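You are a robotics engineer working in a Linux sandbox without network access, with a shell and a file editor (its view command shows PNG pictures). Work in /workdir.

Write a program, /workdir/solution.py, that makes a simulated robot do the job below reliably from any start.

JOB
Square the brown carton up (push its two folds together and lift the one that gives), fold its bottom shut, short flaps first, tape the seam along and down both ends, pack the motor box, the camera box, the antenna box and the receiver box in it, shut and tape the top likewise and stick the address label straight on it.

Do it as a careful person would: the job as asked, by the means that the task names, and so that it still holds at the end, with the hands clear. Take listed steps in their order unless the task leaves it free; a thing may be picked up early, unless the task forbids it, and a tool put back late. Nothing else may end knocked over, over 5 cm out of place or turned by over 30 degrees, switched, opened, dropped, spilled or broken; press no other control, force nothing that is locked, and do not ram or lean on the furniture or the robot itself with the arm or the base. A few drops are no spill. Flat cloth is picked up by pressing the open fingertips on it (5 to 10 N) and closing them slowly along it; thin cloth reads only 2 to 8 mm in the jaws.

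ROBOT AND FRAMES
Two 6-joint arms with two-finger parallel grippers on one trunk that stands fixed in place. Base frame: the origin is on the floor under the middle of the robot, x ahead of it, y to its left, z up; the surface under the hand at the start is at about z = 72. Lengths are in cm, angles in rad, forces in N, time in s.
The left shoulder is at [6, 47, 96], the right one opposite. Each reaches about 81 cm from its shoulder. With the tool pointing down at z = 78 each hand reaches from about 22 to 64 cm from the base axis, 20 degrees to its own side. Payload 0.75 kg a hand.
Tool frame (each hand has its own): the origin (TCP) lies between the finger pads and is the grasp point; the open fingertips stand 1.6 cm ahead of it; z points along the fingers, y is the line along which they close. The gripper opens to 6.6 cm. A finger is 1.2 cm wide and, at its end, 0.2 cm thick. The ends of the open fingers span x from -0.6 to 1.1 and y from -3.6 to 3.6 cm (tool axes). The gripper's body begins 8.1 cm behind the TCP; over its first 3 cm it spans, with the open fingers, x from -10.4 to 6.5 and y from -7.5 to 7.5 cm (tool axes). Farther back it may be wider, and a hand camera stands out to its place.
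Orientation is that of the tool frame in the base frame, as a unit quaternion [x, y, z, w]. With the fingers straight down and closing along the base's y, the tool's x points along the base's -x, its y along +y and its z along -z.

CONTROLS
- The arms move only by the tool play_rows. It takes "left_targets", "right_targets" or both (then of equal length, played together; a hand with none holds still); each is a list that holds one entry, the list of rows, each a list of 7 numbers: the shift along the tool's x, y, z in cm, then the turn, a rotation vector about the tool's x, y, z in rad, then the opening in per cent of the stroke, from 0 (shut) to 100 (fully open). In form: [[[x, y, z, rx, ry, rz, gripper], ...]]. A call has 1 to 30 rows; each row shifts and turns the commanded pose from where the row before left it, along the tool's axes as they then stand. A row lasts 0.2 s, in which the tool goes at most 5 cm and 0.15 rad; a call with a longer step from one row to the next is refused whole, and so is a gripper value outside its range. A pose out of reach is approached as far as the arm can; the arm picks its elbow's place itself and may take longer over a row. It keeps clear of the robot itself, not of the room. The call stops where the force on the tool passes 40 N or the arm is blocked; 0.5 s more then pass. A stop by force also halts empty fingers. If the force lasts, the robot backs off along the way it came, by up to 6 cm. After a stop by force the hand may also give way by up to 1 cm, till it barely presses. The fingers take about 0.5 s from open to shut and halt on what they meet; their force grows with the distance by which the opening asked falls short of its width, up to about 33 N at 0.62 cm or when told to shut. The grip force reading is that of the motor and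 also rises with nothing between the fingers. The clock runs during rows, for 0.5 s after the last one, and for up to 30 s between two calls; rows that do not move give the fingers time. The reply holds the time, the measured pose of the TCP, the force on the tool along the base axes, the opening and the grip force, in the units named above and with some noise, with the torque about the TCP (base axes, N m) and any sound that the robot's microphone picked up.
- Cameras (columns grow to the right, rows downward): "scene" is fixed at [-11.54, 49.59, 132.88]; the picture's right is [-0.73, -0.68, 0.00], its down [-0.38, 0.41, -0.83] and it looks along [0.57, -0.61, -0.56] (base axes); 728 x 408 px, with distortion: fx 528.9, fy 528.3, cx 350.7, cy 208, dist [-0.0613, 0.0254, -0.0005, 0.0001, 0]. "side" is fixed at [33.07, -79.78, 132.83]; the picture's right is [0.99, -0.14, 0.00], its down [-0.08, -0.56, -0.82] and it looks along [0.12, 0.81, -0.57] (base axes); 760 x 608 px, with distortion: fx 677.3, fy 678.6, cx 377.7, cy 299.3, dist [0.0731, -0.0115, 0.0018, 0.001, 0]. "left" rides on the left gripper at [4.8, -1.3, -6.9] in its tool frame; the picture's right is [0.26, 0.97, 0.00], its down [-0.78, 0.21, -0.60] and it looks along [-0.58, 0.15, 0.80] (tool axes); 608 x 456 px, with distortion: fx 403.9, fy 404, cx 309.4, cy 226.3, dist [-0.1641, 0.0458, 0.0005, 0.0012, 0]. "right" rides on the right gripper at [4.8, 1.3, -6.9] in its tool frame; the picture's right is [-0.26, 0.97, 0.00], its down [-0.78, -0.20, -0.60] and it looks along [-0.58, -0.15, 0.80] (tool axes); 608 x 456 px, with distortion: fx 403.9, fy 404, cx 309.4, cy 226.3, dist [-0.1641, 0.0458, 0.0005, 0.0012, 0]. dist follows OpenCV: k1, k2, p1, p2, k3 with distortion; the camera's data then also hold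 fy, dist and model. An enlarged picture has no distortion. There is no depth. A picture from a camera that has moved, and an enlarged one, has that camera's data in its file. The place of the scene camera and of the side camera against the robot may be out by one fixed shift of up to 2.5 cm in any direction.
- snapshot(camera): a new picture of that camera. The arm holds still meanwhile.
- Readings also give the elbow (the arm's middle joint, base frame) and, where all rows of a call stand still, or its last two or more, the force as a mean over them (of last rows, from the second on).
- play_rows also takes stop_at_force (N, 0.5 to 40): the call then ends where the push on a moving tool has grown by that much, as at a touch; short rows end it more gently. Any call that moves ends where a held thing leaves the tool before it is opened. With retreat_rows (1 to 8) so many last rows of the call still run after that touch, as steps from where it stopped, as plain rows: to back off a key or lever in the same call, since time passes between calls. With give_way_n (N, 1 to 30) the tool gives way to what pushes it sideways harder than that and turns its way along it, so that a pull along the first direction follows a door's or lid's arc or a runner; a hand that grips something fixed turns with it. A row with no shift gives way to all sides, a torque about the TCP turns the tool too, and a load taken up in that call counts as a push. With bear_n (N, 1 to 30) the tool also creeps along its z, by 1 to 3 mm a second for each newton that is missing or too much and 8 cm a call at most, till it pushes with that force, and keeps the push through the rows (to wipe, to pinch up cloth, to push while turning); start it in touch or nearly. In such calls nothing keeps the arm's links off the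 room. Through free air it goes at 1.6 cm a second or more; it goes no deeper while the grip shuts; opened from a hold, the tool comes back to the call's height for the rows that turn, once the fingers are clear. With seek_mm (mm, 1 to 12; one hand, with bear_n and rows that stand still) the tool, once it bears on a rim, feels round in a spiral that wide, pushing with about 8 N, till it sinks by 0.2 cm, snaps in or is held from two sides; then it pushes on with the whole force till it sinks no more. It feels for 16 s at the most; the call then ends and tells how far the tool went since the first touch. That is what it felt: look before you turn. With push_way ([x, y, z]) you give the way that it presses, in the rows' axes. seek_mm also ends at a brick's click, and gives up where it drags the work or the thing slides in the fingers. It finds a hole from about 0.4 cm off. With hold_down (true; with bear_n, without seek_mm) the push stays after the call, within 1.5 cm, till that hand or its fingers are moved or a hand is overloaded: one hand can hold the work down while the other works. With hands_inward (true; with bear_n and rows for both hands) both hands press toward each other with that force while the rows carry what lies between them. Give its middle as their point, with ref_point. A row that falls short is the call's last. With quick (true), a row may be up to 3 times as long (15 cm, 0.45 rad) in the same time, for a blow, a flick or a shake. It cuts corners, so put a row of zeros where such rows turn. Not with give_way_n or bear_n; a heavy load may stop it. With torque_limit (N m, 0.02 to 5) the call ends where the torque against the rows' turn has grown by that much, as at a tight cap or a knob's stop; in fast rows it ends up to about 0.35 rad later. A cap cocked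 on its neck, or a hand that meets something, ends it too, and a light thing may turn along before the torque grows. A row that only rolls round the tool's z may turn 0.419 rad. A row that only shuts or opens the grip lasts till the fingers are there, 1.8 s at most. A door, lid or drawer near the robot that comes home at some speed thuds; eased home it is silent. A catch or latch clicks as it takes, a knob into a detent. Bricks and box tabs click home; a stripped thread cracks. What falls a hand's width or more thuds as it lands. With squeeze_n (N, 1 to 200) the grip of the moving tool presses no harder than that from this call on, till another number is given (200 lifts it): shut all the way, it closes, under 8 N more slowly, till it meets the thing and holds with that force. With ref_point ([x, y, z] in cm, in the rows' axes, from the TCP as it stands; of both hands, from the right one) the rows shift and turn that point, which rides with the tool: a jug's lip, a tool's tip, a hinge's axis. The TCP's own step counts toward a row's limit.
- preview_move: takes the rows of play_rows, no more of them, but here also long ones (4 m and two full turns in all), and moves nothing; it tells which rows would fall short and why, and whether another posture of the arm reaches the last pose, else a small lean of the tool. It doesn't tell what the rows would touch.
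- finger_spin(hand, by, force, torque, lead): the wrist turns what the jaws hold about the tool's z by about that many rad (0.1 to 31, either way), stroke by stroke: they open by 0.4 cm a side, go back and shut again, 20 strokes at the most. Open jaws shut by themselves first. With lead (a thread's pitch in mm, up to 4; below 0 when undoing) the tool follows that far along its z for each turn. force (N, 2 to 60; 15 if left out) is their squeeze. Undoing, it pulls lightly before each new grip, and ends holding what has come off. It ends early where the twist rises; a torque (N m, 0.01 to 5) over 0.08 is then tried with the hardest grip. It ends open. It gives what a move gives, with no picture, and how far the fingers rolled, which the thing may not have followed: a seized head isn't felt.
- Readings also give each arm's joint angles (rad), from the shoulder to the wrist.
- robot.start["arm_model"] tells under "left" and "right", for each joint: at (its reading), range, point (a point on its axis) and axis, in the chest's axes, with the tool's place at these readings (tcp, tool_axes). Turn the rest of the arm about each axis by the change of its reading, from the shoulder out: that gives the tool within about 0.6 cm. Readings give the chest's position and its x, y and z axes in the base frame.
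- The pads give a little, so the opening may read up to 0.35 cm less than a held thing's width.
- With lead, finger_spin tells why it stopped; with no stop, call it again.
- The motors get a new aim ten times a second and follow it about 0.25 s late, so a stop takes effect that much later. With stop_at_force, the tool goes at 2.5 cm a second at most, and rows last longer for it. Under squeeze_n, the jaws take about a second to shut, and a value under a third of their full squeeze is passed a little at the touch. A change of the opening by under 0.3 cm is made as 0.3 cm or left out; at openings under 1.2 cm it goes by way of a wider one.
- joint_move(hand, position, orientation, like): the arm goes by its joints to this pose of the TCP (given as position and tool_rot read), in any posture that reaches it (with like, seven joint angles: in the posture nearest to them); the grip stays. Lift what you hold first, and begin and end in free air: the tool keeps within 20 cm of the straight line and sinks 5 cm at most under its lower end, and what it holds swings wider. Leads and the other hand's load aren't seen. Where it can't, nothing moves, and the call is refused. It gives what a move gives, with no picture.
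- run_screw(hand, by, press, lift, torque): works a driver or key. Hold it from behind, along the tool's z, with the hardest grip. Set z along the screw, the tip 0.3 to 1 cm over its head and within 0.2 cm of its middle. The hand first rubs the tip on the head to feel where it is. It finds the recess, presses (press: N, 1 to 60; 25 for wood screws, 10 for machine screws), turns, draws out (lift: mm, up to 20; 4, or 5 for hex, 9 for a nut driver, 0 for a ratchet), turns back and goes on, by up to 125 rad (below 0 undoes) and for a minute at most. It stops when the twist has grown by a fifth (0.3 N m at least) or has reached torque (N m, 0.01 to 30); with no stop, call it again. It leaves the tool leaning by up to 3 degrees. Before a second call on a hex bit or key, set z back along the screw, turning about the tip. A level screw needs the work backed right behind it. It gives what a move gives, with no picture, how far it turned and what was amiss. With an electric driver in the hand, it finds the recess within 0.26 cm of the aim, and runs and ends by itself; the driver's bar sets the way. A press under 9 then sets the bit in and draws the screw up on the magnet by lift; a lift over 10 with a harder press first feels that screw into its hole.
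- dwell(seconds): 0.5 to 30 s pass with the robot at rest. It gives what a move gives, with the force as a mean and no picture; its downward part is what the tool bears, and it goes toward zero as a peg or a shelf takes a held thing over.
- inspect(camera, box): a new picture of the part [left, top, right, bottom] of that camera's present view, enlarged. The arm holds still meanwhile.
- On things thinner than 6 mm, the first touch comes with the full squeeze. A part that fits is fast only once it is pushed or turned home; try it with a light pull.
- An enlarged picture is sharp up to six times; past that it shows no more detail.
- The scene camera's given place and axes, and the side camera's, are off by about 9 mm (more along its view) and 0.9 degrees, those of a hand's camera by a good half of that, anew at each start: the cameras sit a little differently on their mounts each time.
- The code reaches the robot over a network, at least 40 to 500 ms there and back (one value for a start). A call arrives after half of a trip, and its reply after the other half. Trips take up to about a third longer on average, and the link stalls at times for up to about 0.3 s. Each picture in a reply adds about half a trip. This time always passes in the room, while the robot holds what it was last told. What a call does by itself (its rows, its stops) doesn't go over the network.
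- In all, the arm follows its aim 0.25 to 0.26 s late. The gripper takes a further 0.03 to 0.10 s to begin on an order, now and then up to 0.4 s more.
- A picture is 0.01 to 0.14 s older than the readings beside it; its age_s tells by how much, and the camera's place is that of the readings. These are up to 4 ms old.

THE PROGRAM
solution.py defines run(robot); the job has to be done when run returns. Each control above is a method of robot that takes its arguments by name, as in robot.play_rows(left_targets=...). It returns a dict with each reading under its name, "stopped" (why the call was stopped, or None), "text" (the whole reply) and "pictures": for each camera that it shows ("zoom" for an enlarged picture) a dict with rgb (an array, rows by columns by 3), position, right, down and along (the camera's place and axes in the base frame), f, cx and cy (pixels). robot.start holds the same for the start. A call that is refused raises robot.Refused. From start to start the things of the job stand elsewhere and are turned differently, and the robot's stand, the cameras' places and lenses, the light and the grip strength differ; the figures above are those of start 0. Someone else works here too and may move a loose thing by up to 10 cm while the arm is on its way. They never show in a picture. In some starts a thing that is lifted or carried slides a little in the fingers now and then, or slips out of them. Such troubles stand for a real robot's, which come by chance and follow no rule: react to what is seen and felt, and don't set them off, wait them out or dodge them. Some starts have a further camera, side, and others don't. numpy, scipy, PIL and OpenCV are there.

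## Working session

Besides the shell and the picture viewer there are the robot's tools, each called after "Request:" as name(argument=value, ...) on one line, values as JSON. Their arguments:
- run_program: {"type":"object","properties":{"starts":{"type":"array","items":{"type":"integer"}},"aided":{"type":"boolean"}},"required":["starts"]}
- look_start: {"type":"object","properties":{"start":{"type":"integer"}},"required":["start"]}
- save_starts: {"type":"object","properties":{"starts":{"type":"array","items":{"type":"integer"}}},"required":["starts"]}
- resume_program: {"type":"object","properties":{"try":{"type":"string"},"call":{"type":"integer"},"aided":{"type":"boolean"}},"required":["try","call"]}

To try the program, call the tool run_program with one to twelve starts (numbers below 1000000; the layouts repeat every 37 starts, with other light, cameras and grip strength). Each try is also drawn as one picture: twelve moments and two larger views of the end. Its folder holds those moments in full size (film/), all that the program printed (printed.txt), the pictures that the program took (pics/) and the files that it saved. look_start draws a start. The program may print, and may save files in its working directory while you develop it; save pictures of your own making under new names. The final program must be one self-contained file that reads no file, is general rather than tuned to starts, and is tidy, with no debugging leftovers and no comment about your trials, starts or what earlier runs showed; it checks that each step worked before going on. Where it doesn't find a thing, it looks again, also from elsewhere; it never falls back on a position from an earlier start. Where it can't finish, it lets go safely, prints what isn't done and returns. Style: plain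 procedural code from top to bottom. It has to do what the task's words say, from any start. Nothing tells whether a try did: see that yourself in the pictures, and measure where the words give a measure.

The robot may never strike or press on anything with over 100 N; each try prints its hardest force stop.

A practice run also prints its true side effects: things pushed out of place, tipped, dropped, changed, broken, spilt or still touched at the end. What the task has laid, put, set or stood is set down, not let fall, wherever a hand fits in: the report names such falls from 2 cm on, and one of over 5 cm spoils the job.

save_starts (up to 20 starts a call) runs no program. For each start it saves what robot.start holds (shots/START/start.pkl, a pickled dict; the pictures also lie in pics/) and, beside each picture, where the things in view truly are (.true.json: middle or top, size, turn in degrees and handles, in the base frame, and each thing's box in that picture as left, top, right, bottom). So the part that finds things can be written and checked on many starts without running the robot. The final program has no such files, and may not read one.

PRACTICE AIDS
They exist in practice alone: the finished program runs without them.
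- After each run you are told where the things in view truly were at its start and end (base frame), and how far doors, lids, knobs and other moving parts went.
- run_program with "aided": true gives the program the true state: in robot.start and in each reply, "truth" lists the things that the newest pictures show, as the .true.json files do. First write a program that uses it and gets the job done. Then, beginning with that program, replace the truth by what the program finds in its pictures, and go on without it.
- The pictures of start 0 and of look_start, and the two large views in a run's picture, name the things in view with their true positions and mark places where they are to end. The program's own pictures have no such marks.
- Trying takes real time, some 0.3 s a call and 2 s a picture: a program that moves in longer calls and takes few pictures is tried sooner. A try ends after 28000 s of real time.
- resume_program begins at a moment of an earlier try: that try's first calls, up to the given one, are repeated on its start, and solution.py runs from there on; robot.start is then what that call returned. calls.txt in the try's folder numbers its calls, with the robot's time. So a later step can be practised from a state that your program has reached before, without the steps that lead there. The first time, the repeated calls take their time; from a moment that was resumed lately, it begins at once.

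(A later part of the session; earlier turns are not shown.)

```bash
cd /workdir; cat src/9b_label.py src/9c_job.py; cat dev/harness.py
```

```text
# ---------------------------------------------------------------- the label

def label_pose(middle, yaw, pitch, skew, roll, back=0.0):
    """The left hand's pinch on the near end of a label, which slopes away from it by `pitch`."""
    tool = turn(Z, yaw) @ turn(Y, pitch) @ turn(Z, skew) @ frame(X, roll * Z)
    return middle - 3.3 * heading(yaw) - back * unit(tool[:, 2] * (1, 1, 0)), tool


def label_place(side):
    """Where the leaflet shows the label: in the middle of one of the top's long flaps."""
    middle, axes = carton_frame(JOB["carton"])
    return middle + axes @ vec(0, 3.6 * side, TOP)


def best_pinch():
    """The roomiest way to take the label and lay it on: (merit, pitch at the feeder, side of the seam, pitch there, skew, roll)."""
    options = []
    for skew, roll in itertools.product((0, -20, 20, -40, 40, -60, 60), (1, -1)):
        def taking(pitch):
            poses = [label_pose(JOB["label"][0] + rise * Z, JOB["label"][1], pitch, skew, roll, back) for back, rise in ((0, 0), (3, 0), (4, 6))]
            return min(clearance("left", poses, 2.6, ("label", "feeder")), clearance("left", poses[1:], 2.6, ("label",)), 2) - 0.03 * pitch

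        def laying(way):
            poses = [label_pose(label_place(way[0]) + rise * Z, JOB["carton"]["yaw"], way[1], skew, roll, back) for back, rise in ((0, 2), (4, 2), (0, 8))]
            return min(clearance("left", poses, 0, ()), 1.2) - 0.02 * way[1]

        pitch, way = max((13, 22, 32), key=taking), max(itertools.product((-1, 1), (25, 35, 45)), key=laying)
        options.append((taking(pitch) + laying(way) - 0.015 * abs(skew), pitch, *way, skew, roll))
    print('   pinch', max(options))
    return max(options)


def push_carton_aside():
    """Push the shut carton a little to the right, away from the feeder."""
    middle, u = carton_frame(JOB["carton"])[0], heading(JOB["carton"]["yaw"])
    tip, tool = clamp_pose("left", middle + 3 * Z, u, 0, 10, 2.5)
    reach({"left": at(tip + 5 * Z, tool, OPEN)})
    move({"left": at(tip)}, {"left": at(tip + 7 * u, push=3 * u)}, {"left": at(tip + 4 * u, push=NONE)}, speed=1.2)
    shift("left", 5 * Z - u)
    set_carton(x=middle[0] + 4.5 * u[0], y=middle[1] + 4.5 * u[1])


def take_label():
    """Pinch the end of the label that stands out of the feeder and peel it off."""
    def hold(back, rise=0.0):
        return label_pose(JOB["label"][0] + rise * Z, JOB["label"][1], pitch, *pinch[2:], back)

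    for pushes_left in (2, 1, 0):
        locate_carton()
        place = JOB["label"][0]
        locate("label", lambda views, radius: find_label(views, place, radius, 0.8), ["left"], place, 30)
        merit, pitch, *pinch = best_pinch()
        if merit > 1.6 or not pushes_left:
            break
        push_carton_aside()
    reach({"left": at(*hold(4, 6), 2.6)})
    go("left", *hold(3))
    settle("left")
    go("left", *hold(0), speed=0.7)
    settle("left")
    grip("left", 0, 4)
    shift("left", 6 * Z - 4 * heading(JOB["label"][1]), speed=0.7)
    WORLD.pop("label", None)
    ARM["left"]["load"] = skin((-1.5, -3, -4), (7.5, 3, 0), 2) @ turn(Z, JOB["label"][1]).T @ aim("left")[1]
    JOB["pinch"] = pinch
    shift("left", 4 * Z); lab('taken')


def find_laid_label(slope, views, radius):
    """Find the label on the carton, and by what angle it is askew; its left end is raised by a slope."""
    def sheet(x, y, yaw):
        return corners(block((x, y, TABLE + HEIGHT + CARD + 4.5 * sin(slope)), turn(Z, yaw) @ turn(Y, slope), (9, 6, 0.05)))

    patch = sheet(*label_place(JOB["pinch"][0])[:2], JOB["carton"]["yaw"])
    if not busy("left") and not find_carton((), [{**view, "hidden": view["hidden"] | cover(view, [patch], 10)} for view in views], radius):
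        return False
    place, yaw, top = label_place(JOB["pinch"][0]), JOB["carton"]["yaw"], corners(WORLD["carton"][0])[1::2]
    found, _ = fit(views, lambda *x: [("white", [sheet(*x)]), ("brown", [top])], (*place[:2], yaw), (1, 1, 6))
    total, count = agreement(views, [("white", [sheet(*found)])])
    JOB["laid"] = vec(*found[:2], place[2]), found[2] - yaw
    print('   laid', JOB['laid'][0] - place, JOB['laid'][1], total / (count + 100))
    return total > 0.2 * (count + 100) and norm(JOB["laid"][0] - place) < 3.5


def sees_laid_label(slope):
    try:
        locate("label", partial(find_laid_label, slope), [hand for hand in HANDS if not busy(hand)], label_place(JOB["pinch"][0]), 40, -Y)
    except Trouble:
        return False
    return True


def press_label(points, opening):
    """Press the label down with the right hand's fingertips at one point after another, and stay on the last."""
    u = heading(JOB["carton"]["yaw"])
    reach({"right": at(points[0] + 5 * Z, frame(-u * sin(14) - Z * cos(14), np.cross(Z, u)), opening)})
    go("right", points[0] + 1.5 * Z)
    settle("right")
    for before, point in zip(points[:1] + points, points):
        hovers = [{"right": at(place + 1.5 * Z, push=NONE)} for place in (before, point)]
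        move(*hovers, *[{"right": at(point, push=-12 * Z)}] * 3, speed=0.8)


def lay_label():
    """Lay the label on the top and straighten it; the right hand holds it down while the left one comes off its glue."""
    def hold(rise, back=0.0):
        return label_pose(place + rise * Z, yaw, *pinch, back)

    _, u = locate_carton()
    side, *pinch = JOB["pinch"]
    place, yaw = label_place(side), bearing(u)
    reach({"left": at(*hold(8))})
    ARM["left"]["load"] = np.zeros((1, 3))
    for tries_left in (2, 1, 0):
        go("left", *hold(5.4))
        settle("left")
        go("left", *hold(1.4), speed=0.7); lab('down')
        laid, askew = JOB["laid"] if sees_laid_label(12) else (label_place(side), 0)
        if (abs(askew) < 4 and norm(laid - label_place(side)) < 1.4) or not tries_left:
            break
        shift("left", 4 * Z, speed=1)
        place, yaw = place + label_place(side) - laid, yaw - askew
    press_label([laid + 3.2 * u, laid + 0.6 * u], 0); lab('pressed')
    release("left", 0.8)
    go("left", *hold(1.6, 4), speed=0.5)
    shift("left", 7 * Z - 5 * u)
    lift_off("right", 5 * Z); lab('free')


def stick_label():
    """Bring the label onto the carton, press all of it down, and see that it lies straight."""
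    if not busy("left") and not ("pinch" in JOB and sees_laid_label(0)):
        take_label()
    if busy("left"):
        lay_label()
    if not sees_laid_label(0):
        raise Trouble("the label is not on the carton")
    laid, way = JOB["laid"][0], heading(JOB["carton"]["yaw"] + JOB["laid"][1])
    for opening, end in ((0, 3), (3.6, -3.4)):
        press_label([laid + along * way for along in (end, 0, -end)], opening)
        lift_off("right", 5 * Z)
    lab('end')
    if not sees_laid_label(0) or abs(JOB["laid"][1]) > 10:
        raise Trouble("the label does not lie straight on the carton")


# ---------------------------------------------------------------- the job

def back_off(hand):
    """Take a hand a little way out of where it is, by the first straight move that is in reach."""
    tip, tool = aim(hand)
    for way in (unit(Z - tool[:, 2]), Z, -tool[:, 2], unit(shoulder(hand) + 20 * Z - tip)):
        if straight(hand, ARM[hand]["q"], [(tip, tool, 0, NONE), (tip + 10 * way, tool, 0, NONE)], [6]):
            return go(hand, tip + 10 * way, speed=1.5)


def note_loss(hand):
    """Where a thing has left a hand, expect it below that hand."""
    name, tip = ARM[hand]["holds"][0], pose(hand)[0]
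    if name in BOXES:
        JOB[name] = vec(*tip[:2], DECK if tip[0] < DECK_FRONT else TABLE), 0
    ARM[hand].update(load=None, holds=None, point=NONE)


def let_go():
    """Take the pressure off, back both hands away and put down what they hold."""
    for hand in HANDS:
        if ARM[hand]["holds"] and width(hand) < 1.5:
            note_loss(hand)
    loose = {hand: at(opening=min(width(hand) + 2, OPEN) if ARM[hand]["load"] is None else None, push=NONE) for hand in HANDS}
    move(loose, loose, loose)
    for hand in HANDS:
        back_off(hand)
    for hand in HANDS:
        if ARM[hand]["holds"] == ("gun",):
            lay_gun_down()
        elif ARM[hand]["holds"]:
            put_on_deck(hand)


def attempt(step, *args):
    """Do a step; where it goes wrong, get the hands clear and begin it again."""
    for tries_left in (3, 2, 1, 0):
        try:
            return step(*args)
        except (Trouble, LINK["robot"].Refused) as trouble:
            print(f"{step.__name__.replace('_', ' ')}: {trouble}")
            if step is not let_go:
                attempt(let_go)
            if not tries_left:
                raise Trouble(trouble) from None


def make_room():
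    attempt(look_round)
    JOB["gun home"] = JOB["gun"]
    while names := [name for name in BOXES if JOB[name][0][2] == TABLE]:
        attempt(park_box, max(names, key=lambda name: best_grasp(name, JOB[name])[0]))


def put_carton_up():
    attempt(open_up)
    choose_bench()
    attempt(stand_up)


def tape_seam():
    attempt(tape_half)
    swap_ends()
    attempt(tape_half)


def pack_boxes():
    attempt(turn_over)
    for name in PACKING:
        attempt(pack_box, name)


def run(robot):
    connect(robot)
    shut = partial(attempt, fold_flaps)
    steps = [("finding the things", make_room), ("squaring the carton up", put_carton_up), ("folding its bottom shut", shut),
             ("taping the bottom", tape_seam), ("packing the boxes", pack_boxes), ("shutting the top", shut),
             ("taping the top", tape_seam), ("sticking the label on", partial(attempt, stick_label))]
    try:
        while steps:
            steps[0][1]()
            del steps[0]
        attempt(travel, {hand: (REST, OPEN) for hand in HANDS})
    except Trouble as trouble:
        print(f"Stopped, because {trouble}. Not done: {', '.join(name for name, _ in steps) or 'going to rest'}.")


# ================= development harness
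import pickle, time, traceback
np.set_printoptions(precision=2,suppress=True,linewidth=200)
DEV=dict(T={},n=0,views=[],fresh={},t0=time.time())
def _note(r):
    DEV['fresh']={t['name']:t for t in r.get('truth') or []}
    for n,t in DEV['fresh'].items(): DEV['T'][n]=dict(t,at=r.get('time_s',LINK.get('reply',{}).get('time_s',0)))
class Spy:
    def __init__(s,robot): s.robot=robot; s.start=robot.start; s.Refused=robot.Refused; _note(robot.start)
    def __getattr__(s,name):
        f=getattr(s.robot,name)
        def g(**k):
            DEV['n']+=1; t0=time.time(); r=f(**k); _note(r)
            if time.time()-t0>60:
                print('SLOW call',DEV['n'],name,'%.0f s'%(time.time()-t0)); DEV['slow']=DEV.get('slow',0)+time.time()-t0; DEV['troubles'].append('slow@%d'%DEV['n'])
                if DEV['slow']>400: raise SystemExit('SLOW')
            for l in r.get('text','').split('\n'):
                if l.startswith('heard'): print('     ',r.get('time_s'),l[:90])
            if r.get('stopped'): print('     ',r['time_s'],'STOP',r['stopped'])
            return r
        return g
_picture=picture
def picture(hand):
    v=_picture(hand)
    d={k:x for k,x in v.items() if k in('hand','lens','read','eye','axes','arms')}
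    d.update(jpg=cv2.imencode('.png',v['rgb'])[1],hid=np.packbits(v['hidden']),truth=dict(DEV['T']),fresh=list(DEV['fresh']),t=LINK['reply']['time_s'],n=DEV['n'],
             q={h:read_joints(h) for h in HANDS},w={h:width(h) for h in HANDS},ARM={h:dict(ARM[h]) for h in HANDS},WORLD=dict(WORLD),tag=DEV.get('tag'),job={k:x for k,x in JOB.items()})
    pickle.dump(d,open('view_%04d.pkl'%DEV['n'],'wb'))
    return v
def checkpoint(name):
    pickle.dump(dict(ARM=ARM,WORLD=WORLD,JOB=JOB,reply={k:v for k,v in LINK['reply'].items() if k!='pictures'},n=DEV['n'],T=DEV['T']),open(f'ck_{name}.pkl','wb'))
    print(f'CHECKPOINT {name} call {DEV["n"]} t={LINK["reply"]["time_s"]} real={time.time()-DEV["t0"]:.0f}')
def restore(robot,path):
    c=pickle.load(open('/workdir/runs/'+path,'rb')); WORLD.clear(); ARM.update(c['ARM']); WORLD.update(c['WORLD']); JOB.update(c['JOB']); DEV.update(n=c['n'],T=c['T'])
    LINK.update(robot=Spy(robot),reply=c['reply'],heard=[]); k=JOB.get('carton',{})
    for h in HANDS: ARM[h].setdefault('holds',None)
    d=max(norm(np.subtract(robot.start[h+'_position'],c['reply'][h+'_position'])) for h in HANDS)
    if d>1: raise SystemExit('REPLAY DIVERGED %.1f'%d)
    if 'short' in k: k.update(left=k['short'],right=k.pop('short'),near=k['long'],far=k.pop('long'))
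def show(tag,*hs):
    r=LINK['reply']
    for h in hs or HANDS:
        p=pose(h)[0]; print(f"   {tag} t={r['time_s']} {h[0]} p={p.round(1)} p-aim={p-aim(h)[0]} lag={(lag(h)*1000).round().astype(int)} F={np.round(r[h+'_contact_force'])} w={width(h)}")
def spy(cam='scene'):
    LINK['robot'].snapshot(camera=cam)
def angles():
    T=DEV['T']; ab={'left':'L','right':'R','front':'F','back':'B','bottom':'b','top':'t','wall':'W','flap':''}; now=LINK['reply']['time_s']
    c=T.get('brown carton',{})
    print('   carton',c.get('centre'),c.get('yaw'),c.get('tilt'),' '.join(''.join(ab[w] for w in n.split()[2:])+('=%g' if t['at']>=now-0.5 else '~%g')%t['now'] for n,t in sorted(T.items()) if 'now' in t and n.startswith('brown') and ('top' if JOB['carton']['under'] else 'bottom') in n))
def now(): return LINK['reply']['time_s']
def _watch(fn,key,truth,period,off=lambda t:0,dyaw=0):
    f=globals()[fn]
    def g(*a):
        t0=time.process_time(); ok=f(*a); k=key or a[0]; t=DEV['T'].get(truth or k)
        if not ok: print('    ',now(),fn,k,'NOT FOUND q=%.2f'%DEV.get('q',9))
        elif t: print('    ',now(),k,'err',(JOB[k][0]-t['centre']-off(t))[:2].round(1),'yaw %.1f'%wrap(JOB[k][1]-t['yaw']-dyaw,90 if k=='motor box' else period),'q=%.2f'%DEV.get('q',9),'cpu %.1f'%(time.process_time()-t0),'' if (truth or k) in DEV['fresh'] else '(old)')
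        return ok
    globals()[fn]=g
_fit=fit
def fit(*a,**k):
    r=_fit(*a,**k); DEV['q']=r[1]; return r
_watch('find_box',None,None,180); _watch('find_flat_carton','flat carton','brown carton',360,lambda t:7.6*heading(t['yaw']))
_watch('find_label','label','address label',360,dyaw=90); _watch('find_gun','gun','red tape gun',360)
_fc=find_carton
def find_carton(*a):
    t0=time.process_time(); ok=_fc(*a); c=JOB['carton']; t=DEV['T'].get('brown carton'); m,ax=carton_frame(c); e=''
    if t and 'brown carton' in DEV['fresh']:
        fronts=[m+sg*(BREADTH/2-0.18)*(ax@heading(c['shear'])) for sg in(1,-1)]; e=min((f-t['centre'] for f in fronts),key=norm).round(1); e=f"err {e} yaw {wrap(c['yaw']-t['yaw'],180):.1f}"
    print('    ',now(),'carton','' if ok else 'NOT FOUND',' '.join('%s %.1f'%(k,c[k]) for k in('x','y','yaw')),*('%s%.0f'%(k[0].upper(),c[k]) for k in a[0]),e,'q=%.2f cpu %.1f'%(DEV['q'],time.process_time()-t0)); return ok
MOCK=__import__('os').getcwd()=='/tmp/mock'
_print=print; _log=open('log.txt','w',buffering=1); DEV.update(depth=0,seen={},skip=None,troubles=[],stop=None,ck=None)
def print(*a,**k):
    _print(*a,file=_log,**k)
    if MOCK or DEV.get('loud'): _print(*a)
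_run,_attempt,_connect=run,attempt,connect
class Enough(Exception): pass
def attempt(step,*a):
    if DEV['depth'] or step is let_go: return _attempt(_noting(step),*a) if step is not let_go else _attempt(step,*a)
    n=step.__name__; DEV['seen'][n]=DEV['seen'].get(n,0)+1; tag=n+str(DEV['seen'][n])
    if DEV['skip']:
        if DEV['skip']!=tag and not (n=='park_box' and DEV['skip'].startswith(n)): return
        DEV['skip']=None; restore(LINK['robot'].robot,DEV['ck'])
    elif DEV['stop']==tag: raise Enough()
    else: checkpoint(tag)
    DEV['depth']+=1; DEV['step']=tag
    try: return _attempt(_noting(step),*a)
    finally:
        DEV['depth']-=1
        if 'carton' in JOB and not MOCK: angles()
def _noting(step):
    def f(*a):
        try: return step(*a)
        except (Trouble,LINK['robot'].Refused) as e:
            tb=traceback.extract_tb(e.__traceback__); DEV['troubles'].append('%s@%d %s: %s'%(DEV['step'],DEV['n'],'>'.join(x.name for x in tb[2:5]),str(e)[:60]))
            print('TROUBLE',now(),'call',DEV['n'],' > '.join('%s:%d'%(x.name,x.lineno) for x in tb[1:]),e)
            if not MOCK: spy(); show('at')
            raise
    f.__name__=step.__name__; return f
def connect(robot):
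    if DEV['ck']: restore(robot,DEV['ck'])
    else: _connect(Spy(robot))
def whole(robot,ck=None,stop=None):
    DEV.update(ck=ck,skip=ck and ck.split('/ck_')[1][:-4],stop=stop); _run(robot); checkpoint('end')
def run(robot):
    try: main(robot)
    except Enough: checkpoint(DEV['stop'])
    except Exception:
        e=traceback.format_exc(); print(e); _print(e[-500:])
    _print('END',DEV.get('step'),'t',LINK['reply']['time_s'],'calls',DEV['n'],'real %.0f'%(time.time()-DEV['t0']),*['\n '+t for t in DEV['troubles'][:6]])
if __import__('os').getcwd()=='/tmp/mock':
    def locate(name,find,hands,point,far,line=None):
        postures={hand: ARM[hand]["q"] if hand in hands or busy(hand) else REST for hand in HANDS}
        for hand in hands:
            q,eye=viewpoint(hand,point,far,postures[OTHER[hand]],[],line)
            if q is None: print('MOCK: no viewpoint',name,hand)
            else: postures[hand]=q
        travel({hand: (q, OPEN) for hand, q in postures.items() if not busy(hand)})
        if name=='carton' and JOB.get('carton',{}).get('shear',0)>80: set_carton(shear=90)
        return []
    def settle(*a,**k): pass
    def learn(hand): pass
    def spy(cam=0): pass
    def angles(): pass
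    def check_hold(*a): pass
def true_carton():
    t=DEV['T']['brown carton']; c=JOB['carton']; m,ax=carton_frame(c); yaw=c['yaw']+wrap(t['yaw']-c['yaw'],180); u=heading(yaw); v=np.cross(Z,u)
    return min((np.array(t['centre'])+sg*7.65*v for sg in(1,-1)),key=lambda p:norm(p-m)),u,v
def see(tag):
    spy(); t=DEV['T']['red tape gun']; c=np.array(t['centre']); d=c-t['handles'][0]; tip,tool=pose('right'); old='' if 'red tape gun' in DEV['fresh'] else 'OLD'
    if 'hung' in JOB and ARM['right']['load'] is not None:
        gz=unit(np.cross(d,tool[:,1])); gx=turn(gz,-10.3)@unit(d); gy=np.cross(gz,gx); P=c+14.4*gx-5.05*gy; l=gx@tool; s=''
        if 'carton' in JOB: M,u,v=true_carton(); r=P-M-5.5*Z; s='uvz %s'%vec(r@u,r@v,r[2]).round(1)
        print('  %s t=%s roller'%(tag,now()),s,'swivel %.1f (%.1f) play %.1f'%(np.degrees(np.arctan2(l[0],l[2])),JOB['hung'][0],np.degrees(np.arcsin(l[1]))),'off model',((P-tip)@tool-ARM['right']['point']).round(1),'F',np.round(LINK['reply']['right_contact_force']),'w',width('right'),'grip',LINK['reply']['right_grasp_force'],old)
    else: print('  ',tag,'gun',t['centre'],t['yaw'],t.get('tilt'),old)
def tapes():
    for n,t in DEV['T'].items():
        if 'tape' in n and n!='red tape gun': print('   TAPE',{k:x for k,x in t.items() if k!='box'})
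if __import__('os').getcwd()=='/tmp/mock':
    def find_gun(*a): return True
    def find_box(*a): return True
    def find_label(*a): return True
    def picture(h): return None
    def measure_gun(): note_gun(float(__import__('os').environ.get('SW',-6)),1.8,0.9)
    def check_gun(): pass
    def see(t): pass
    def pose(hand): return aim(hand)
def log():
    if __import__('os').getcwd()=='/tmp/mock': return
    spy(); M,u,v=true_carton(); print('   M',M,'yaw %.0f'%bearing(u),'tilt',DEV['T']['brown carton']['tilt'],*[f"{h[0]} uvz={((pose(h)[0]-M)@np.column_stack([u,v,Z])).round(1)} err={(pose(h)[0]-aim(h)[0]).round(1)}" for h in HANDS])
def gunlog(tag):
    if __import__('os').getcwd()=='/tmp/mock': return
    spy(); t=DEV['T']['red tape gun']; tip,tool=pose('right'); print('  ',tag,'handle in tool',((np.array(t['handles'][0])-tip)@tool).round(1),'centre',((np.array(t['centre'])-tip)@tool).round(1),'c',t['centre'],'yaw',t['yaw'],'tilt',t.get('tilt'),'w',width('right'),'err',(tip-aim('right')[0]).round(1),'F',np.round(LINK['reply']['right_contact_force']),'' if 'red tape gun' in DEV['fresh'] else 'OLD')
def boxes():
    if __import__('os').getcwd()=='/tmp/mock': return
    M,u,v=true_carton()
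    for n in BOXES:
        t=DEV['T'][n]; print('   ',n,((np.array(t['centre'])-M)@np.column_stack([u,v,Z])+(0,0,M[2]-BOXES[n][1][2]/2)).round(1),'yaw %.0f'%wrap(t['yaw']-bearing(u),180),'tilt',t.get('tilt'),'' if n in DEV['fresh'] else 'OLD',end=';')
    print()
def lab(tag):
    if __import__('os').getcwd()=='/tmp/mock': return
    spy(); t=DEV['T']['address label']; M,u,v=true_carton(); ax=np.column_stack([u,v,Z])
    print('   label',tag,((np.array(t['centre'])-M)@ax).round(1),'askew %.0f'%wrap(t['yaw']+90-bearing(u),180),'tilt',t.get('tilt'),t.get('foot_top_z'),'left tip',((pose('left')[0]-M)@ax).round(1),'M',M.round(1),'' if 'address label' in DEV['fresh'] else 'OLD')
if __import__('os').getcwd()=='/tmp/mock':
    def sees_laid_label(slope): JOB["laid"]=label_place(JOB["pinch"][0]),0; return True
    def agreement(*a): return 1,1
def twlog(tag,plan):
    if __import__('os').getcwd()=='/tmp/mock': return
    spy(); t=DEV['T']['brown carton']; u=heading(t['yaw']); d=lambda f:f('left')[0]-f('right')[0]; m=lambda f:(f('left')[0]+f('right')[0])/2
    print('   tw',tag,'plan %.1f'%plan,'true-plan %.1f'%wrap(t['yaw']-plan,180),'hands-aim %.1f'%wrap(bearing(d(pose))-bearing(d(aim))),'span %.1f'%(norm(d(pose))-norm(d(aim))),'mid err',(m(pose)-m(aim)).round(1),'mid',m(pose).round(1),'true',(t['centre']+7.65*np.cross(u,Z)).round(1))
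def flog(tag):
    if MOCK: return
    spy(); M,u,v=true_carton(); print('  ',tag,*[f"{h[0]} err={((pose(h)[0]-aim(h)[0])@np.column_stack([u,v,Z])).round(1)}" for h in HANDS],end=''); angles()
_play=play
def play(tracks,**o):
    k=DEV.get('film')
    if not k or MOCK or o: return _play(tracks,**o)
    n=max(len(t) for t in tracks.values())
    for i in range(0,n,k):
        _play({h:t[i:i+k] or t[-1:] for h,t in tracks.items()}); T=DEV['T']
        if ARM['right']['holds']==('gun',): see('f%d'%DEV['n']); continue
        spy(); c=T['brown carton']
        print('   film',DEV['n'],c['centre'],c['yaw'],c['tilt'],'S',T.get('brown carton right wall',{}).get('now'),*[f"{h[0]} {pose(h)[0].round(1)} e{(pose(h)[0]-aim(h)[0]).round(1)}" for h in HANDS])
def filmed(name,k):
    f=globals()[name]
    def g(*a,**kw):
        DEV['film']=k
        try: return f(*a,**kw)
        finally: DEV['film']=0
    g.__name__=name; globals()[name]=g
_travel=travel
def travel(g):
    k=DEV.get('film'); DEV['film']=0
    try: return _travel(g)
    finally: DEV['film']=k
_settle=settle
def settle(*a,**kw):
    k=DEV.get('film'); DEV['film']=0
    try: return _settle(*a,**kw)
    finally: DEV['film']=k
```

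```bash
cd /workdir; cat src/5_boxes.py src/6_square.py; W=200 dev/lg 122_start3 | tail -40
```

```text
# ---------------------------------------------------------------- the boxes

PARKING = {"antenna box": (3.5, 4.8), "receiver box": (3.5, -4.8), "motor box": (13.5, 4.8), "camera box": (13.5, -4.8)}


def locate_box(name, hands):
    middle = JOB[name][0]
    hand = min(hands, key=lambda hand: norm(middle - shoulder(hand)) + 5 * SIDE[hand])
    return locate(name, lambda views, radius: find_box(name, views, middle, radius), [hand], middle + 2 * Z, 30)


def box_pose(place, tip, tool):
    """A pose given in the axes of a box that stands at a place (middle of its foot, yaw), put in the base frame."""
    middle, yaw = place
    return middle + turn(Z, yaw) @ tip, turn(Z, yaw) @ tool


def best_grasp(name, place):
    """The roomiest way to take a box from the table: (merit, hand, tip, tool, opening), in the axes of the box."""
    size = vec(*BOXES[name][1])
    options = []
    for across, skew, roll, tilt, slide, spare in itertools.product(
            (X, -X, Y, -Y), (0, -18, 18), (0, -13, 13), (0, -20, 20, -35, 35, -48, 48), (0, -1, 1), (2.4, 1.3)):
        closing, along = turn(Z, skew) @ across, np.cross(across, Z)
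        wide = abs(across @ size) / cos(skew) / cos(roll) + 2 * abs(sin(skew))
        if wide < 5.8:
            tool = turn(along, roll) @ frame(np.cross(closing, Z) * sin(tilt) - Z * cos(tilt), closing)
            opening = min(wide + spare, OPEN)
            tip = (Z * max(size[2] - 2.2, 0.95, 0.8 + opening / 2 * abs(sin(roll)))
                   + along * (slide * (abs(along @ size) / 2 - 1.4) + along @ tool[:, 2]))
            awkward = 0.01 * abs(tilt) + 0.25 * abs(slide) + 0.02 * abs(skew) + 0.04 * abs(roll)
            options.append((0.5 * (opening - wide) - awkward, tip, tool, opening))
    best = (-9.0, None, None, None, None)
    for (merit, tip, tool, opening), hand in itertools.product(sorted(options, key=lambda option: -option[0]), HANDS):
        if merit + 1.5 > best[0]:
            clear = clearance(hand, [above(*box_pose(place, tip, tool), rise) for rise in (0, 3, 6)], opening, (name, "carton"))
            if clear > 0.15:
                merit += min(clear, 1.5) - 0.1 * (box_pose(place, tip, tool)[1][:, 0] @ vec(1, 0, 1) > 0)
                best = max(best, (merit, hand, tip, tool, opening), key=lambda option: option[0])
    return best


def best_push(name):
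    """The push that brings a box to the best place for a grasp: (merit there, hand, tool, from, to)."""
    (middle, yaw), size = JOB[name], vec(*BOXES[name][1])
    points = middle + skin(size * (-0.5, -0.5, 0), size * (0.5, 0.5, 1)) @ turn(Z, yaw).T
    best = (-9.0, None, None, None, None)
    for way in map(heading, range(0, 360, 30)):
        if middle[0] + 6 * way[0] < min(middle[0], 38) or min(gap(points + k * way, (name, "table", "carton")) for k in (2, 4, 6)) < 0.8:
            continue
        rim = (size[:2] / 2 / (np.abs(way @ turn(Z, yaw))[:2] + 1e-6)).min()
        pushes = []
        for hand, tilt, azimuth, roll in itertools.product(HANDS, (10, 25, 38, 48), (-50, -25, 0, 25, 50), (0, 90, -90)):
            lean = bearing(middle - shoulder(hand)) + azimuth
            tool = frame(heading(lean) * sin(tilt) - Z * cos(tilt), heading(lean + 90 + roll))
            start = middle + Z - (rim + 1.5 + max(0, -way @ tool[:, 2]) * 1.5 * size[2]) * way
            poses = [above(start, tool, rise) for rise in (0, 3, 6)] + [(start + 4 * way, tool), (start + 7.5 * way, tool)]
            clear = clearance(hand, poses, 0, (name, "carton"))
            if clear > 0.8 and clearance(hand, poses[:2], 0, ("carton",)) > 0.3:
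                pushes.append((min(clear, 2) - 0.02 * tilt, hand, tool, start, start + 7.5 * way))
        if pushes:
            merit = best_grasp(name, (middle + 5 * way, yaw))[0] - 0.5 * (gap(points + 5 * way, set(WORLD) - {"carton"}) < 0.5)
            best = max(best, (merit, *max(pushes, key=lambda push: push[0])[1:]), key=lambda option: option[0])
    return best


def reach_alone(hand, tip, tool, opening):
    travel({hand: (inverse(hand, tip, tool), opening), OTHER[hand]: (REST, OPEN)})


def push_box(hand, tool, start, end):
    reach_alone(hand, *above(start, tool, 6), 0)
    go(hand, *above(start, tool, 1.5))
    settle(hand)
    move({hand: at(start)}, {hand: at(end)}, speed=1.2)
    move({hand: at(end + unit(start - end))}, {hand: at(*above(end + unit(start - end), tool, 6))})


def take_box(name, views, hand, tip, tool, opening):
    """Take a box by a grasp given in its axes and lift it clear."""
    size, (middle, yaw) = vec(*BOXES[name][1]), JOB[name]
    reach_alone(hand, *above(*box_pose(JOB[name], tip, tool), 6), opening)
    if not find_box(name, views + [picture(hand)], middle, 3) or norm(JOB[name][0] - middle) > 1.2:
        raise Trouble(f"the {name} is no longer where it was")
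    JOB[name] = JOB[name][0], yaw + wrap(JOB[name][1] - yaw, 90 if size[0] == size[1] else 180)
    grasp = box_pose(JOB[name], tip, tool)
    go(hand, *above(*grasp, 3))
    settle(hand)
    go(hand, *grasp, speed=1.2)
    grip(hand, 0, 4)
    check_hold(hand, name)
    ARM[hand].update(load=(skin(size * (-0.5, -0.5, 0), size * (0.5, 0.5, 1)) - tip) @ tool, holds=(name, tip, tool, opening))
    WORLD.pop(name, None)
    go(hand, *above(*grasp, 6), speed=1.5)
    check_hold(hand, name)


def check_hold(hand, name):
    if width(hand) < 1.5:
        raise Trouble(f"the {hand} hand does not hold the {name}")


def put_on_deck(hand):
    """Set the box that a hand holds on its place on the robot's deck."""
    name, tip, tool, opening = ARM[hand]["holds"]
    size, options = vec(*BOXES[name][1]), []
    for yaw in range(0, 360, 90):
        place = vec(*PARKING[name], DECK), yaw
        poses = [above(*box_pose(place, tip, tool), rise) for rise in (0, 6)]
        if clearance(hand, poses, opening, ("deck",)) > 0.5:
            askew = 9 * (yaw % 180 > 0 and size[0] > size[1])
            options.append((effort(inverse(hand, *poses[1]), ARM[hand]["q"]) + 3 * max(0, poses[1][1][0, 2]) + askew, yaw))
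    if not options:
        raise Trouble(f"there is no room for the {name} on the deck")
    place = vec(*PARKING[name], DECK), min(options)[1]
    tip, tool = box_pose(place, tip, tool)
    reach({hand: at(tip + 6 * Z, tool)})
    go(hand, tip + 1.5 * Z)
    go(hand, tip - 0.1 * Z, speed=0.7)
    check_hold(hand, name)
    release(hand, opening)
    JOB[name], WORLD[name] = place, placed(*place[0], place[1], [(Z * size[2] / 2, size)])
    go(hand, *above(tip, tool, 6))


def park_box(name):
    """Put a box on the robot's deck, out of the carton's way and in reach of the right hand."""
    for pushes in range(4):
        views = locate_box(name, HANDS)
        if JOB[name][0][2] == DECK:
            return
        merit, hand, tip, tool, opening = best_grasp(name, JOB[name])
        better, *push = best_push(name) if merit < 1.6 and pushes < 3 else (merit,)
        if better < merit + 0.4:
            break
        push_box(*push)
    if hand is None:
        raise Trouble(f"no hand can get at the {name}")
    take_box(name, views, hand, tip, tool, opening)
    put_on_deck(hand)
# ---------------------------------------------------------------- squaring the carton up

PIVOT, SWING, FRONT_WALL = 11.0, 14.9, 7.6
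OVERFOLD = 135


def locate_flat_carton():
    middle = JOB["flat carton"][0]
    locate("carton", lambda views, radius: find_flat_carton(views, middle, radius), HANDS, middle, 46)
    middle, yaw = JOB["flat carton"]
    x, y, _ = middle - FRONT_WALL * heading(yaw)
    JOB["carton"] = dict(x=x, y=y, yaw=yaw, lying=True, shear=2, **UNFOLDED)


def locate_carton(*free):
    """Look at the carton with the free hands; returns its middle and u."""
    middle, axes = carton_frame(JOB["carton"])
    line = None if JOB["carton"]["lying"] else axes[:, 0] * np.sign(-axes[1, 0])
    locate("carton", partial(find_carton, free), [hand for hand in HANDS if not busy(hand)], middle, 42, line)
    return carton_frame(JOB["carton"])[0], heading(JOB["carton"]["yaw"])


def carton_foot():
    """The point of the table under the carton's lowest wall or its bottom, and u."""
    return vec(JOB["carton"]["x"], JOB["carton"]["y"], TABLE), heading(JOB["carton"]["yaw"])


def stop_pose(foot, u, back=0.0, lean=32):
    """The left hand's shut fingertips at the left fold of the carton whose lower wall has its middle at `foot`."""
    return foot - (PIVOT + 0.2 + back) * u + 0.15 * Z, frame(u * sin(lean) - Z * cos(lean), -u)


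def right_fold(foot, u, shear):
    return foot + (PIVOT + SWING * cos(shear)) * u + (CARD + SWING * sin(shear)) * Z


def lift_pose(foot, u, shear, back=0.0):
    """The right hand's fingertips side by side, their edges on the right fold."""
    return right_fold(foot, u, shear) + (0.4 + back) * u - 0.55 * Z, frame(-u * sin(24) - Z * cos(24), np.cross(u, Z))


def astride_pose(foot, u, shear, back=0.0, down=0.7):
    """The right hand astride the right fold: one finger on the wall below it and the other on the wall above."""
    tool = frame(-u * sin(28) - Z * cos(28), -u)
    return right_fold(foot, u, shear) + back * u - down * Z + 1.8 * tool[:, 1], tool


def clamp_pose(hand, point, u, roll, tilt, back=0.0):
    """Fingertips on an end wall, on the line through a point; at roll 0 the hand's back camera is up, at 90 away from the robot."""
    s, rolled = SIDE[hand], turn(u, -roll)
    return point + s * (LENGTH / 2 + 0.2 + back) * u, frame(-s * u * cos(tilt) - rolled @ Z * sin(tilt), -s * rolled @ np.cross(Z, u))


def squaring_room(middle, yaw):
    """How much room the carton and the hands have to square it up at a place."""
    u = heading(yaw)
    foot = middle - FRONT_WALL * u
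    folded = carton_faces(dict(x=foot[0], y=foot[1], yaw=yaw, lying=True, shear=OVERFOLD, **UNFOLDED))
    edges = np.linspace(folded, np.roll(folded, 1, axis=1), 9).reshape(-1, 3)
    rooms = [gap(edges, ("table", "carton")),
             clearance("left", [stop_pose(foot, u, 1.5), stop_pose(foot, u, -1), stop_pose(foot, u, 1.5, 45)], 0, ("carton",)),
             clearance("right", [lift_pose(foot, u, shear, 1.5) for shear in (2, 20, 50, 88)], 2.4, ("carton",)),
             clearance("right", [astride_pose(foot, u, shear, 2) for shear in (25, 60, 100, OVERFOLD)], 3.6, ("carton",))]
    rooms += [clearance(hand, [clamp_pose(hand, foot + 8.6 * Z, u, 12, 7, back) for back in (0, 2.5)], OPEN, ("carton",)) for hand in HANDS]
    return min(rooms)


def pressing(hand, point, place):
    """The pose in which a hand's shut fingertips bear on a point of the flat carton when that lies at a place."""
    middle, yaw = place
    tip = middle + turn(Z, yaw) @ point
    outward = unit((tip - shoulder(hand)) * (1, 1, 0))
    lean = np.interp(norm(tip - shoulder(hand)), (57, 66), (0, 14))
    return tip, frame(outward * sin(lean) - Z * cos(lean), np.cross(Z, outward))


def drag(points, places):
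    """Slide the flat carton through places; `points` tells for one or both hands where they bear on it."""
    poses = [{hand: pressing(hand, point, place) for hand, point in points.items()} for place in places]
    travel({hand: (inverse(hand, *above(*poses[0][hand], 5)) if hand in points else REST, 0) for hand in HANDS})
    move({hand: at(tip + 1.2 * Z) for hand, (tip, _) in poses[0].items()})
    settle(*points, within=0.4)
    stages = [{hand: at(tip, push=-5 * Z) for hand, (tip, _) in poses[0].items()}] * 2
    for before, after in zip(poses, poses[1:]):
        stages.append({hand: at(tip, tool, push=3 * unit(tip - before[hand][0]) - 5 * Z) for hand, (tip, tool) in after.items()})
    move(*stages, speed=1.2)
    move({hand: at(push=NONE) for hand in points}, {hand: at(*above(*poses[-1][hand], 5)) for hand in points})


def place_flat_carton():
    """Slide the flat carton to where it lies across the robot with room all round."""
    goals = [(vec(x, y, TABLE), yaw) for x in (39.5, 37.5, 41.5) for y in range(-16, -35, -2) for yaw in (-90, -83, -97)]
    rooms = [min(squaring_room(*goal), 3) for goal in goals]
    for _ in range(6):
        locate_flat_carton()
        middle, yaw = JOB["flat carton"]
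        merits = [clear - 0.04 * norm(place - middle) - 0.15 * abs(place[0] - 39.5) - 0.04 * abs(turned + 90)
                  for clear, (place, turned) in zip(rooms, goals)]
        goal, turned = goals[np.argmax(merits)]
        if abs(yaw + 90) < 13 and 35.5 < middle[0] < 46 and squaring_room(middle, yaw) > min(1.5, max(rooms) - 0.7):
            return
        places = [(middle + (goal - middle) * k, yaw + (turned - yaw) * k) for k in np.linspace(0, 1, 7)]
        ways = []
        for point in (vec(-15, v, 0.8) for v in (0, -4.5, 4.5, -9, 9)):
            good = [tip[0] > 31 and clearance("left", [(tip, tool), above(tip, tool, 5)], 0, ("carton",)) > 1
                    for tip, tool in (pressing("left", point, place) for place in places)]
            ways.append(((good + [False]).index(False), point))
        count, point = max(ways, key=lambda way: way[0])
        if count >= 3:
            drag({"left": point, "right": vec(7, 0, 1.15)}, places[:count])
        else:
            toward = goal - middle if norm(goal - middle) > 3 else 4 * Y
            drag({"right": vec(1, 0, 1.15)}, [(middle + toward * k, yaw) for k in (0, 0.2, 1)])
    raise Trouble("the flat carton does not slide to where there is room")


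def open_carton():
    """Push the two folds together and lift the right one till the walls stand upright; returns whether it gave.

    It gives only when the fingertips bear on the cut edge of the card, so their height is taken from a touch on the table.
    """
    foot, u = carton_foot()
    starts = {"left": stop_pose(foot, u, 0.9), "right": lift_pose(foot, u, 2, 1.3)}
    reach({hand: at(*above(*start, 7), opening) for (hand, start), opening in zip(starts.items(), (0, 2.4))})
    move({hand: at(tip + 1.5 * Z) for hand, (tip, _) in starts.items()})
    settle(*HANDS)
    move({hand: at(tip - 0.45 * Z) for hand, (tip, _) in starts.items()}, speed=0.6)
    stop, start = (tip + (pose(hand)[0] - tip) * Z for hand, (tip, _) in starts.items())
    rise = 0.16
    for _ in range(4):
        move({"left": at(stop + 0.05 * Z, push=NONE), "right": at(start + rise * Z, push=NONE)}, {"right": at(start + rise * Z - 0.7 * u)})
        settle("right", within=0.06)
        move({"right": at(start + rise * Z - 3 * u)}, {"left": at(push=3 * u), "right": at(push=-3 * u)}, speed=0.6)
        error = (pose("right")[0] - start)[2] - 0.24
        if abs(error) < 0.11:
            break
        rise -= 0.8 * error
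    span = norm(pose("right")[0] - pose("left")[0])
    nose = pose("right")[0] - 0.6 * u - right_fold(foot, u, 2)

    def stages(shears, forces):
        tips = [right_fold(foot, u, shear) + nose for shear in shears]
        return [{"left": at(push=force * u), "right": at(tip, push=force * unit(stop - tip))} for tip, force in zip(tips, forces)]

    move(*stages((2, 6, 12, 18, 24, 32, 40), (10, 14, 15, 12, 9, 6, 4)), speed=0.7)
    gave = 1.1 < span - norm(pose("right")[0] - pose("left")[0]) < 3.6
    if gave:
        move(*stages(range(48, 89, 8), [4] * 6), *stages(range(80, 23, -8), [1] * 8), speed=1.3)
    else:
        move(*stages((30, 15, 4), (3, 3, 1)), speed=1.3)
    move({hand: at(aim(hand)[0] + 2.5 * SIDE[hand] * u + Z, push=NONE) for hand in HANDS})
    return gave


def raise_carton():
    """Push the half-open carton just past upright against the left hand and bear down on it with the right."""
    (foot, u), shear = carton_foot(), JOB["carton"]["shear"]
    reach({"left": at(*above(*stop_pose(foot, u, 1, 45), 7), 0), "right": at(*above(*astride_pose(foot, u, shear, 2), 6), 3.6)})
    move({"left": at(stop_pose(foot, u, 0.7)[0] + 1.5 * Z), "right": at(*above(*astride_pose(foot, u, shear, 2), 1))})
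    settle(*HANDS)
    foot = foot - 0.5 * u
    move({"left": at(stop_pose(foot, u, 0.2)[0], push=-2 * Z), "right": at(*astride_pose(foot, u, shear, 2))}, speed=0.7)
    move(*[{"left": at(push=4 * u - 2 * Z),
            "right": at(*astride_pose(foot, u, angle, -0.3), push=-5 * u - np.interp(angle, (75, 97), (2, 11)) * Z)}
           for angle in np.linspace(shear, 97, 9)], speed=1.1)
    move({"left": at(push=NONE), "right": at(push=-4 * u - 13 * Z)}, speed=0.6)
    shift("left", -8 * u + 14 * Z)
    set_carton(x=foot[0], y=foot[1], shear=97)


def overfold_carton():
    """Fold the carton over the other way, so that it springs back nearer to square."""
    if JOB["carton"]["shear"] < 70:
        raise_carton()
    else:
        (foot, u), shear = carton_foot(), JOB["carton"]["shear"]
        reach({"right": at(*above(*astride_pose(foot, u, shear, 1.5), 4), 3.6)})
        move({"right": at(*astride_pose(foot, u, shear, 0.6, 0))}, {"right": at(*astride_pose(foot, u, shear, 0.3, 0.5), push=-8 * Z)}, speed=0.8)
    (foot, u), shear = carton_foot(), JOB["carton"]["shear"]
    over = [at(*astride_pose(foot, u, angle, np.interp(angle, (97, 120), (0, 1)), 0.6), push=-np.interp(angle, (102, 125), (13, 5)) * Z)
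            for angle in np.linspace(shear + 3, OVERFOLD, 10)]
    back = [at(*astride_pose(foot, u, angle, 1.4 + (OVERFOLD - angle) / 30, 0.8 - (OVERFOLD - angle) / 40), push=NONE)
            for angle in range(OVERFOLD - 5, 84, -10)]
    crease = [at(push=-12 * Z)] * 25
    move(*[{"right": target} for target in over + crease + back + [at(back[-1][0] + 5 * u + 3 * Z)]], speed=1.4)
    set_carton(shear=85)


def open_up():
    for _ in range(5):
        place_flat_carton()
        if open_carton():
            return set_carton(shear=30)
    raise Trouble("the carton's fold does not give")


def square_up():
    for least in (88.5, 88.5, 88, 87, 86, 86, 86):
        locate_carton("shear")
        if JOB["carton"]["shear"] > least:
            return
        overfold_carton()
    raise Trouble("the carton does not stay square")


CHECKPOINT end call 280 t=532.7 real=93
```

```bash
cd /workdir; cat runs/122_start3/log.txt | cut -c1-250 | tail -40; cat runs/122_start3/printed.txt | tail -20 | cut -c1-300; ls runs/122_start3 runs/122_start3/film; cat dev/lg
```

```text
     431.9 carton  x 36.3 y -9.7 yaw -271.8 N90 R95 F90 L95 err [-0.2 -0.3  0.1] yaw -0.8 q=0.91 cpu 1.0
   tw eased plan 192.6 true-plan 0.4 hands-aim 0.0 span -0.4 mid err [ 0.   0.3 -0.2] mid [39.5 -9.7 87.5] true [ 43.1 -24.5  84.6]
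     465.7 carton  x 39.7 y -9.7 yaw -166.8 N90 R95 F84 L95 err [ 0.  -0.1  0.1] yaw 0.2 q=0.92 cpu 1.1
   tw eased plan 90.0 true-plan -4.0 hands-aim 0.2 span 0.7 mid err [ 0.3 -0.  -0.3] mid [37.3 -9.  87.4] true [53.9 -9.9 84.6]
     493.6 carton  x 38.4 y -9.0 yaw -95.2 N90 R95 F84 L95 err [-0.3 -0.2  0.1] yaw -1.2 q=0.93 cpu 1.1
     511.5 gun err [-0.9 -0.7] yaw -0.8 q=0.83 cpu 0.3 (old)
     514.6 gun err [-0.6 -0.6] yaw -1.0 q=0.87 cpu 0.3 
      527.2 STOP stopped in row 17 (right hand): the held thing left the tool; the commanded pose is now the measured one
TROUBLE 527.2 call 276 tape_half:1736 > take_gun:1638 > move:414 > play:2197 > play:376 stopped in row 17 (right hand): the held thing left the tool; the commanded pose is now the measured one
   at t=527.2 l p=[39.6 -0.4 90.3] p-aim=[0. 0. 0.] lag=[0 0 0 0 0 0] F=[ 2. -1.  2.] w=4.97
   at t=527.2 r p=[ 46.  -54.9  92.7] p-aim=[0. 0. 0.] lag=[0 0 0 0 0 0] F=[ 6. -1.  3.] w=0.0
tape half: stopped in row 17 (right hand): the held thing left the tool; the commanded pose is now the measured one
   carton [46.4, -9.5, 84.6] 86.0 90 Bb=90.5 Fb=90.4 Lb=93.1 Rb=94
Stopped, because stopped in row 17 (right hand): the held thing left the tool; the commanded pose is now the measured one. Not done: taping the bottom, packing the boxes, shutting the top, taping the top, sticking the label on.
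CHECKPOINT end call 280 t=532.7 real=93
END tape_half2 t 532.7 calls 280 real 93 
 tape_half2@276 take_gun>move>play: stopped in row 17 (right hand): the held thing left the tool
runs/122_start3:
calls.txt
ck_end.pkl
film
film.png
log.txt
pics
printed.txt
solution.py
view_0232.pkl
view_0233.pkl
view_0246.pkl
view_0247.pkl
view_0260.pkl
view_0261.pkl
view_0268.pkl
view_0270.pkl

runs/122_start3/film:
00_427s.png
01_450s.png
02_450s.png
03_451s.png
04_475s.png
05_475s.png
06_488s.png
07_488s.png
08_515s.png
09_527s.png
10_527s.png
11_533s.png
#!/bin/bash
# lg RUN [from [to]] : compact log
f=$(ls -d /workdir/runs/$1*)/log.txt
awk -v a="${2:-CHECKPOINT}" -v b="${3:-NEVERMATCH}" '$0~a&&!on{on=1} on&&$0~b{exit} on' $f | grep -v "^   at t=" | sed -E 's/^ +//; s/ +/ /g; s/ cpu [0-9.]+//' | cut -c1-${W:-170}
```

```bash
cd /workdir; grep -l "left the tool" runs/*/log.txt runs/*/printed.txt 2>/dev/null | while read f; do echo "== $f"; grep -h "STOP.*left the tool" $f | cut -c1-110; grep -h "TROUBLE.*left the tool" $f | cut -c1-140; done | head -70
```

```text
== runs/105_start6/log.txt
      1149.9 STOP stopped in row 15 (left hand): the held thing left the tool; the commanded pose is now the m
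== runs/107_start3/log.txt
      78.7 STOP stopped in row 7 (right hand): the held thing left the tool; the commanded pose is now the mea
== runs/110_start8/log.txt
      1307.8 STOP stopped in row 9 (right hand): the held thing left the tool; the commanded pose is now the m
TROUBLE 1307.8 call 714 tape_half:1715 > take_gun:1618 > move:413 > play:375 stopped in row 9 (right hand): the held thing left the tool; th
== runs/115_start6/log.txt
      730.6 STOP stopped in row 1 (right hand): the held thing left the tool; the commanded pose is now the me
TROUBLE 730.6 call 391 tape_half:1737 > run_tape:1708 > move:414 > play:2194 > play:376 stopped in row 1 (right hand): the held thing left t
== runs/117_start1/log.txt
      307.1 STOP stopped in row 3 (left hand): the held thing left the tool; the commanded pose is now the mea
== runs/117_start3/log.txt
      571.1 STOP stopped in row 20 (right hand): the held thing left the tool; the commanded pose is now the m
TROUBLE 571.1 call 302 tape_half:1736 > run_tape:1705 > move:414 > play:2193 > play:376 stopped in row 20 (right hand): the held thing left 
== runs/120_start3/log.txt
      562.0 STOP stopped in row 1 (right hand): the held thing left the tool; the commanded pose is now the me
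TROUBLE 562.0 call 319 tape_half:1736 > g:2207 > run_tape:1705 > move:414 > play:2199 > play:376 stopped in row 1 (right hand): the held thi
== runs/122_start3/log.txt
      527.2 STOP stopped in row 17 (right hand): the held thing left the tool; the commanded pose is now the m
TROUBLE 527.2 call 276 tape_half:1736 > take_gun:1638 > move:414 > play:2197 > play:376 stopped in row 17 (right hand): the held thing left 
== runs/017_start18/printed.txt
== runs/107_start3/printed.txt
== runs/115_start6/printed.txt
== runs/117_start3/printed.txt
== runs/120_start3/printed.txt
== runs/122_start3/printed.txt
```

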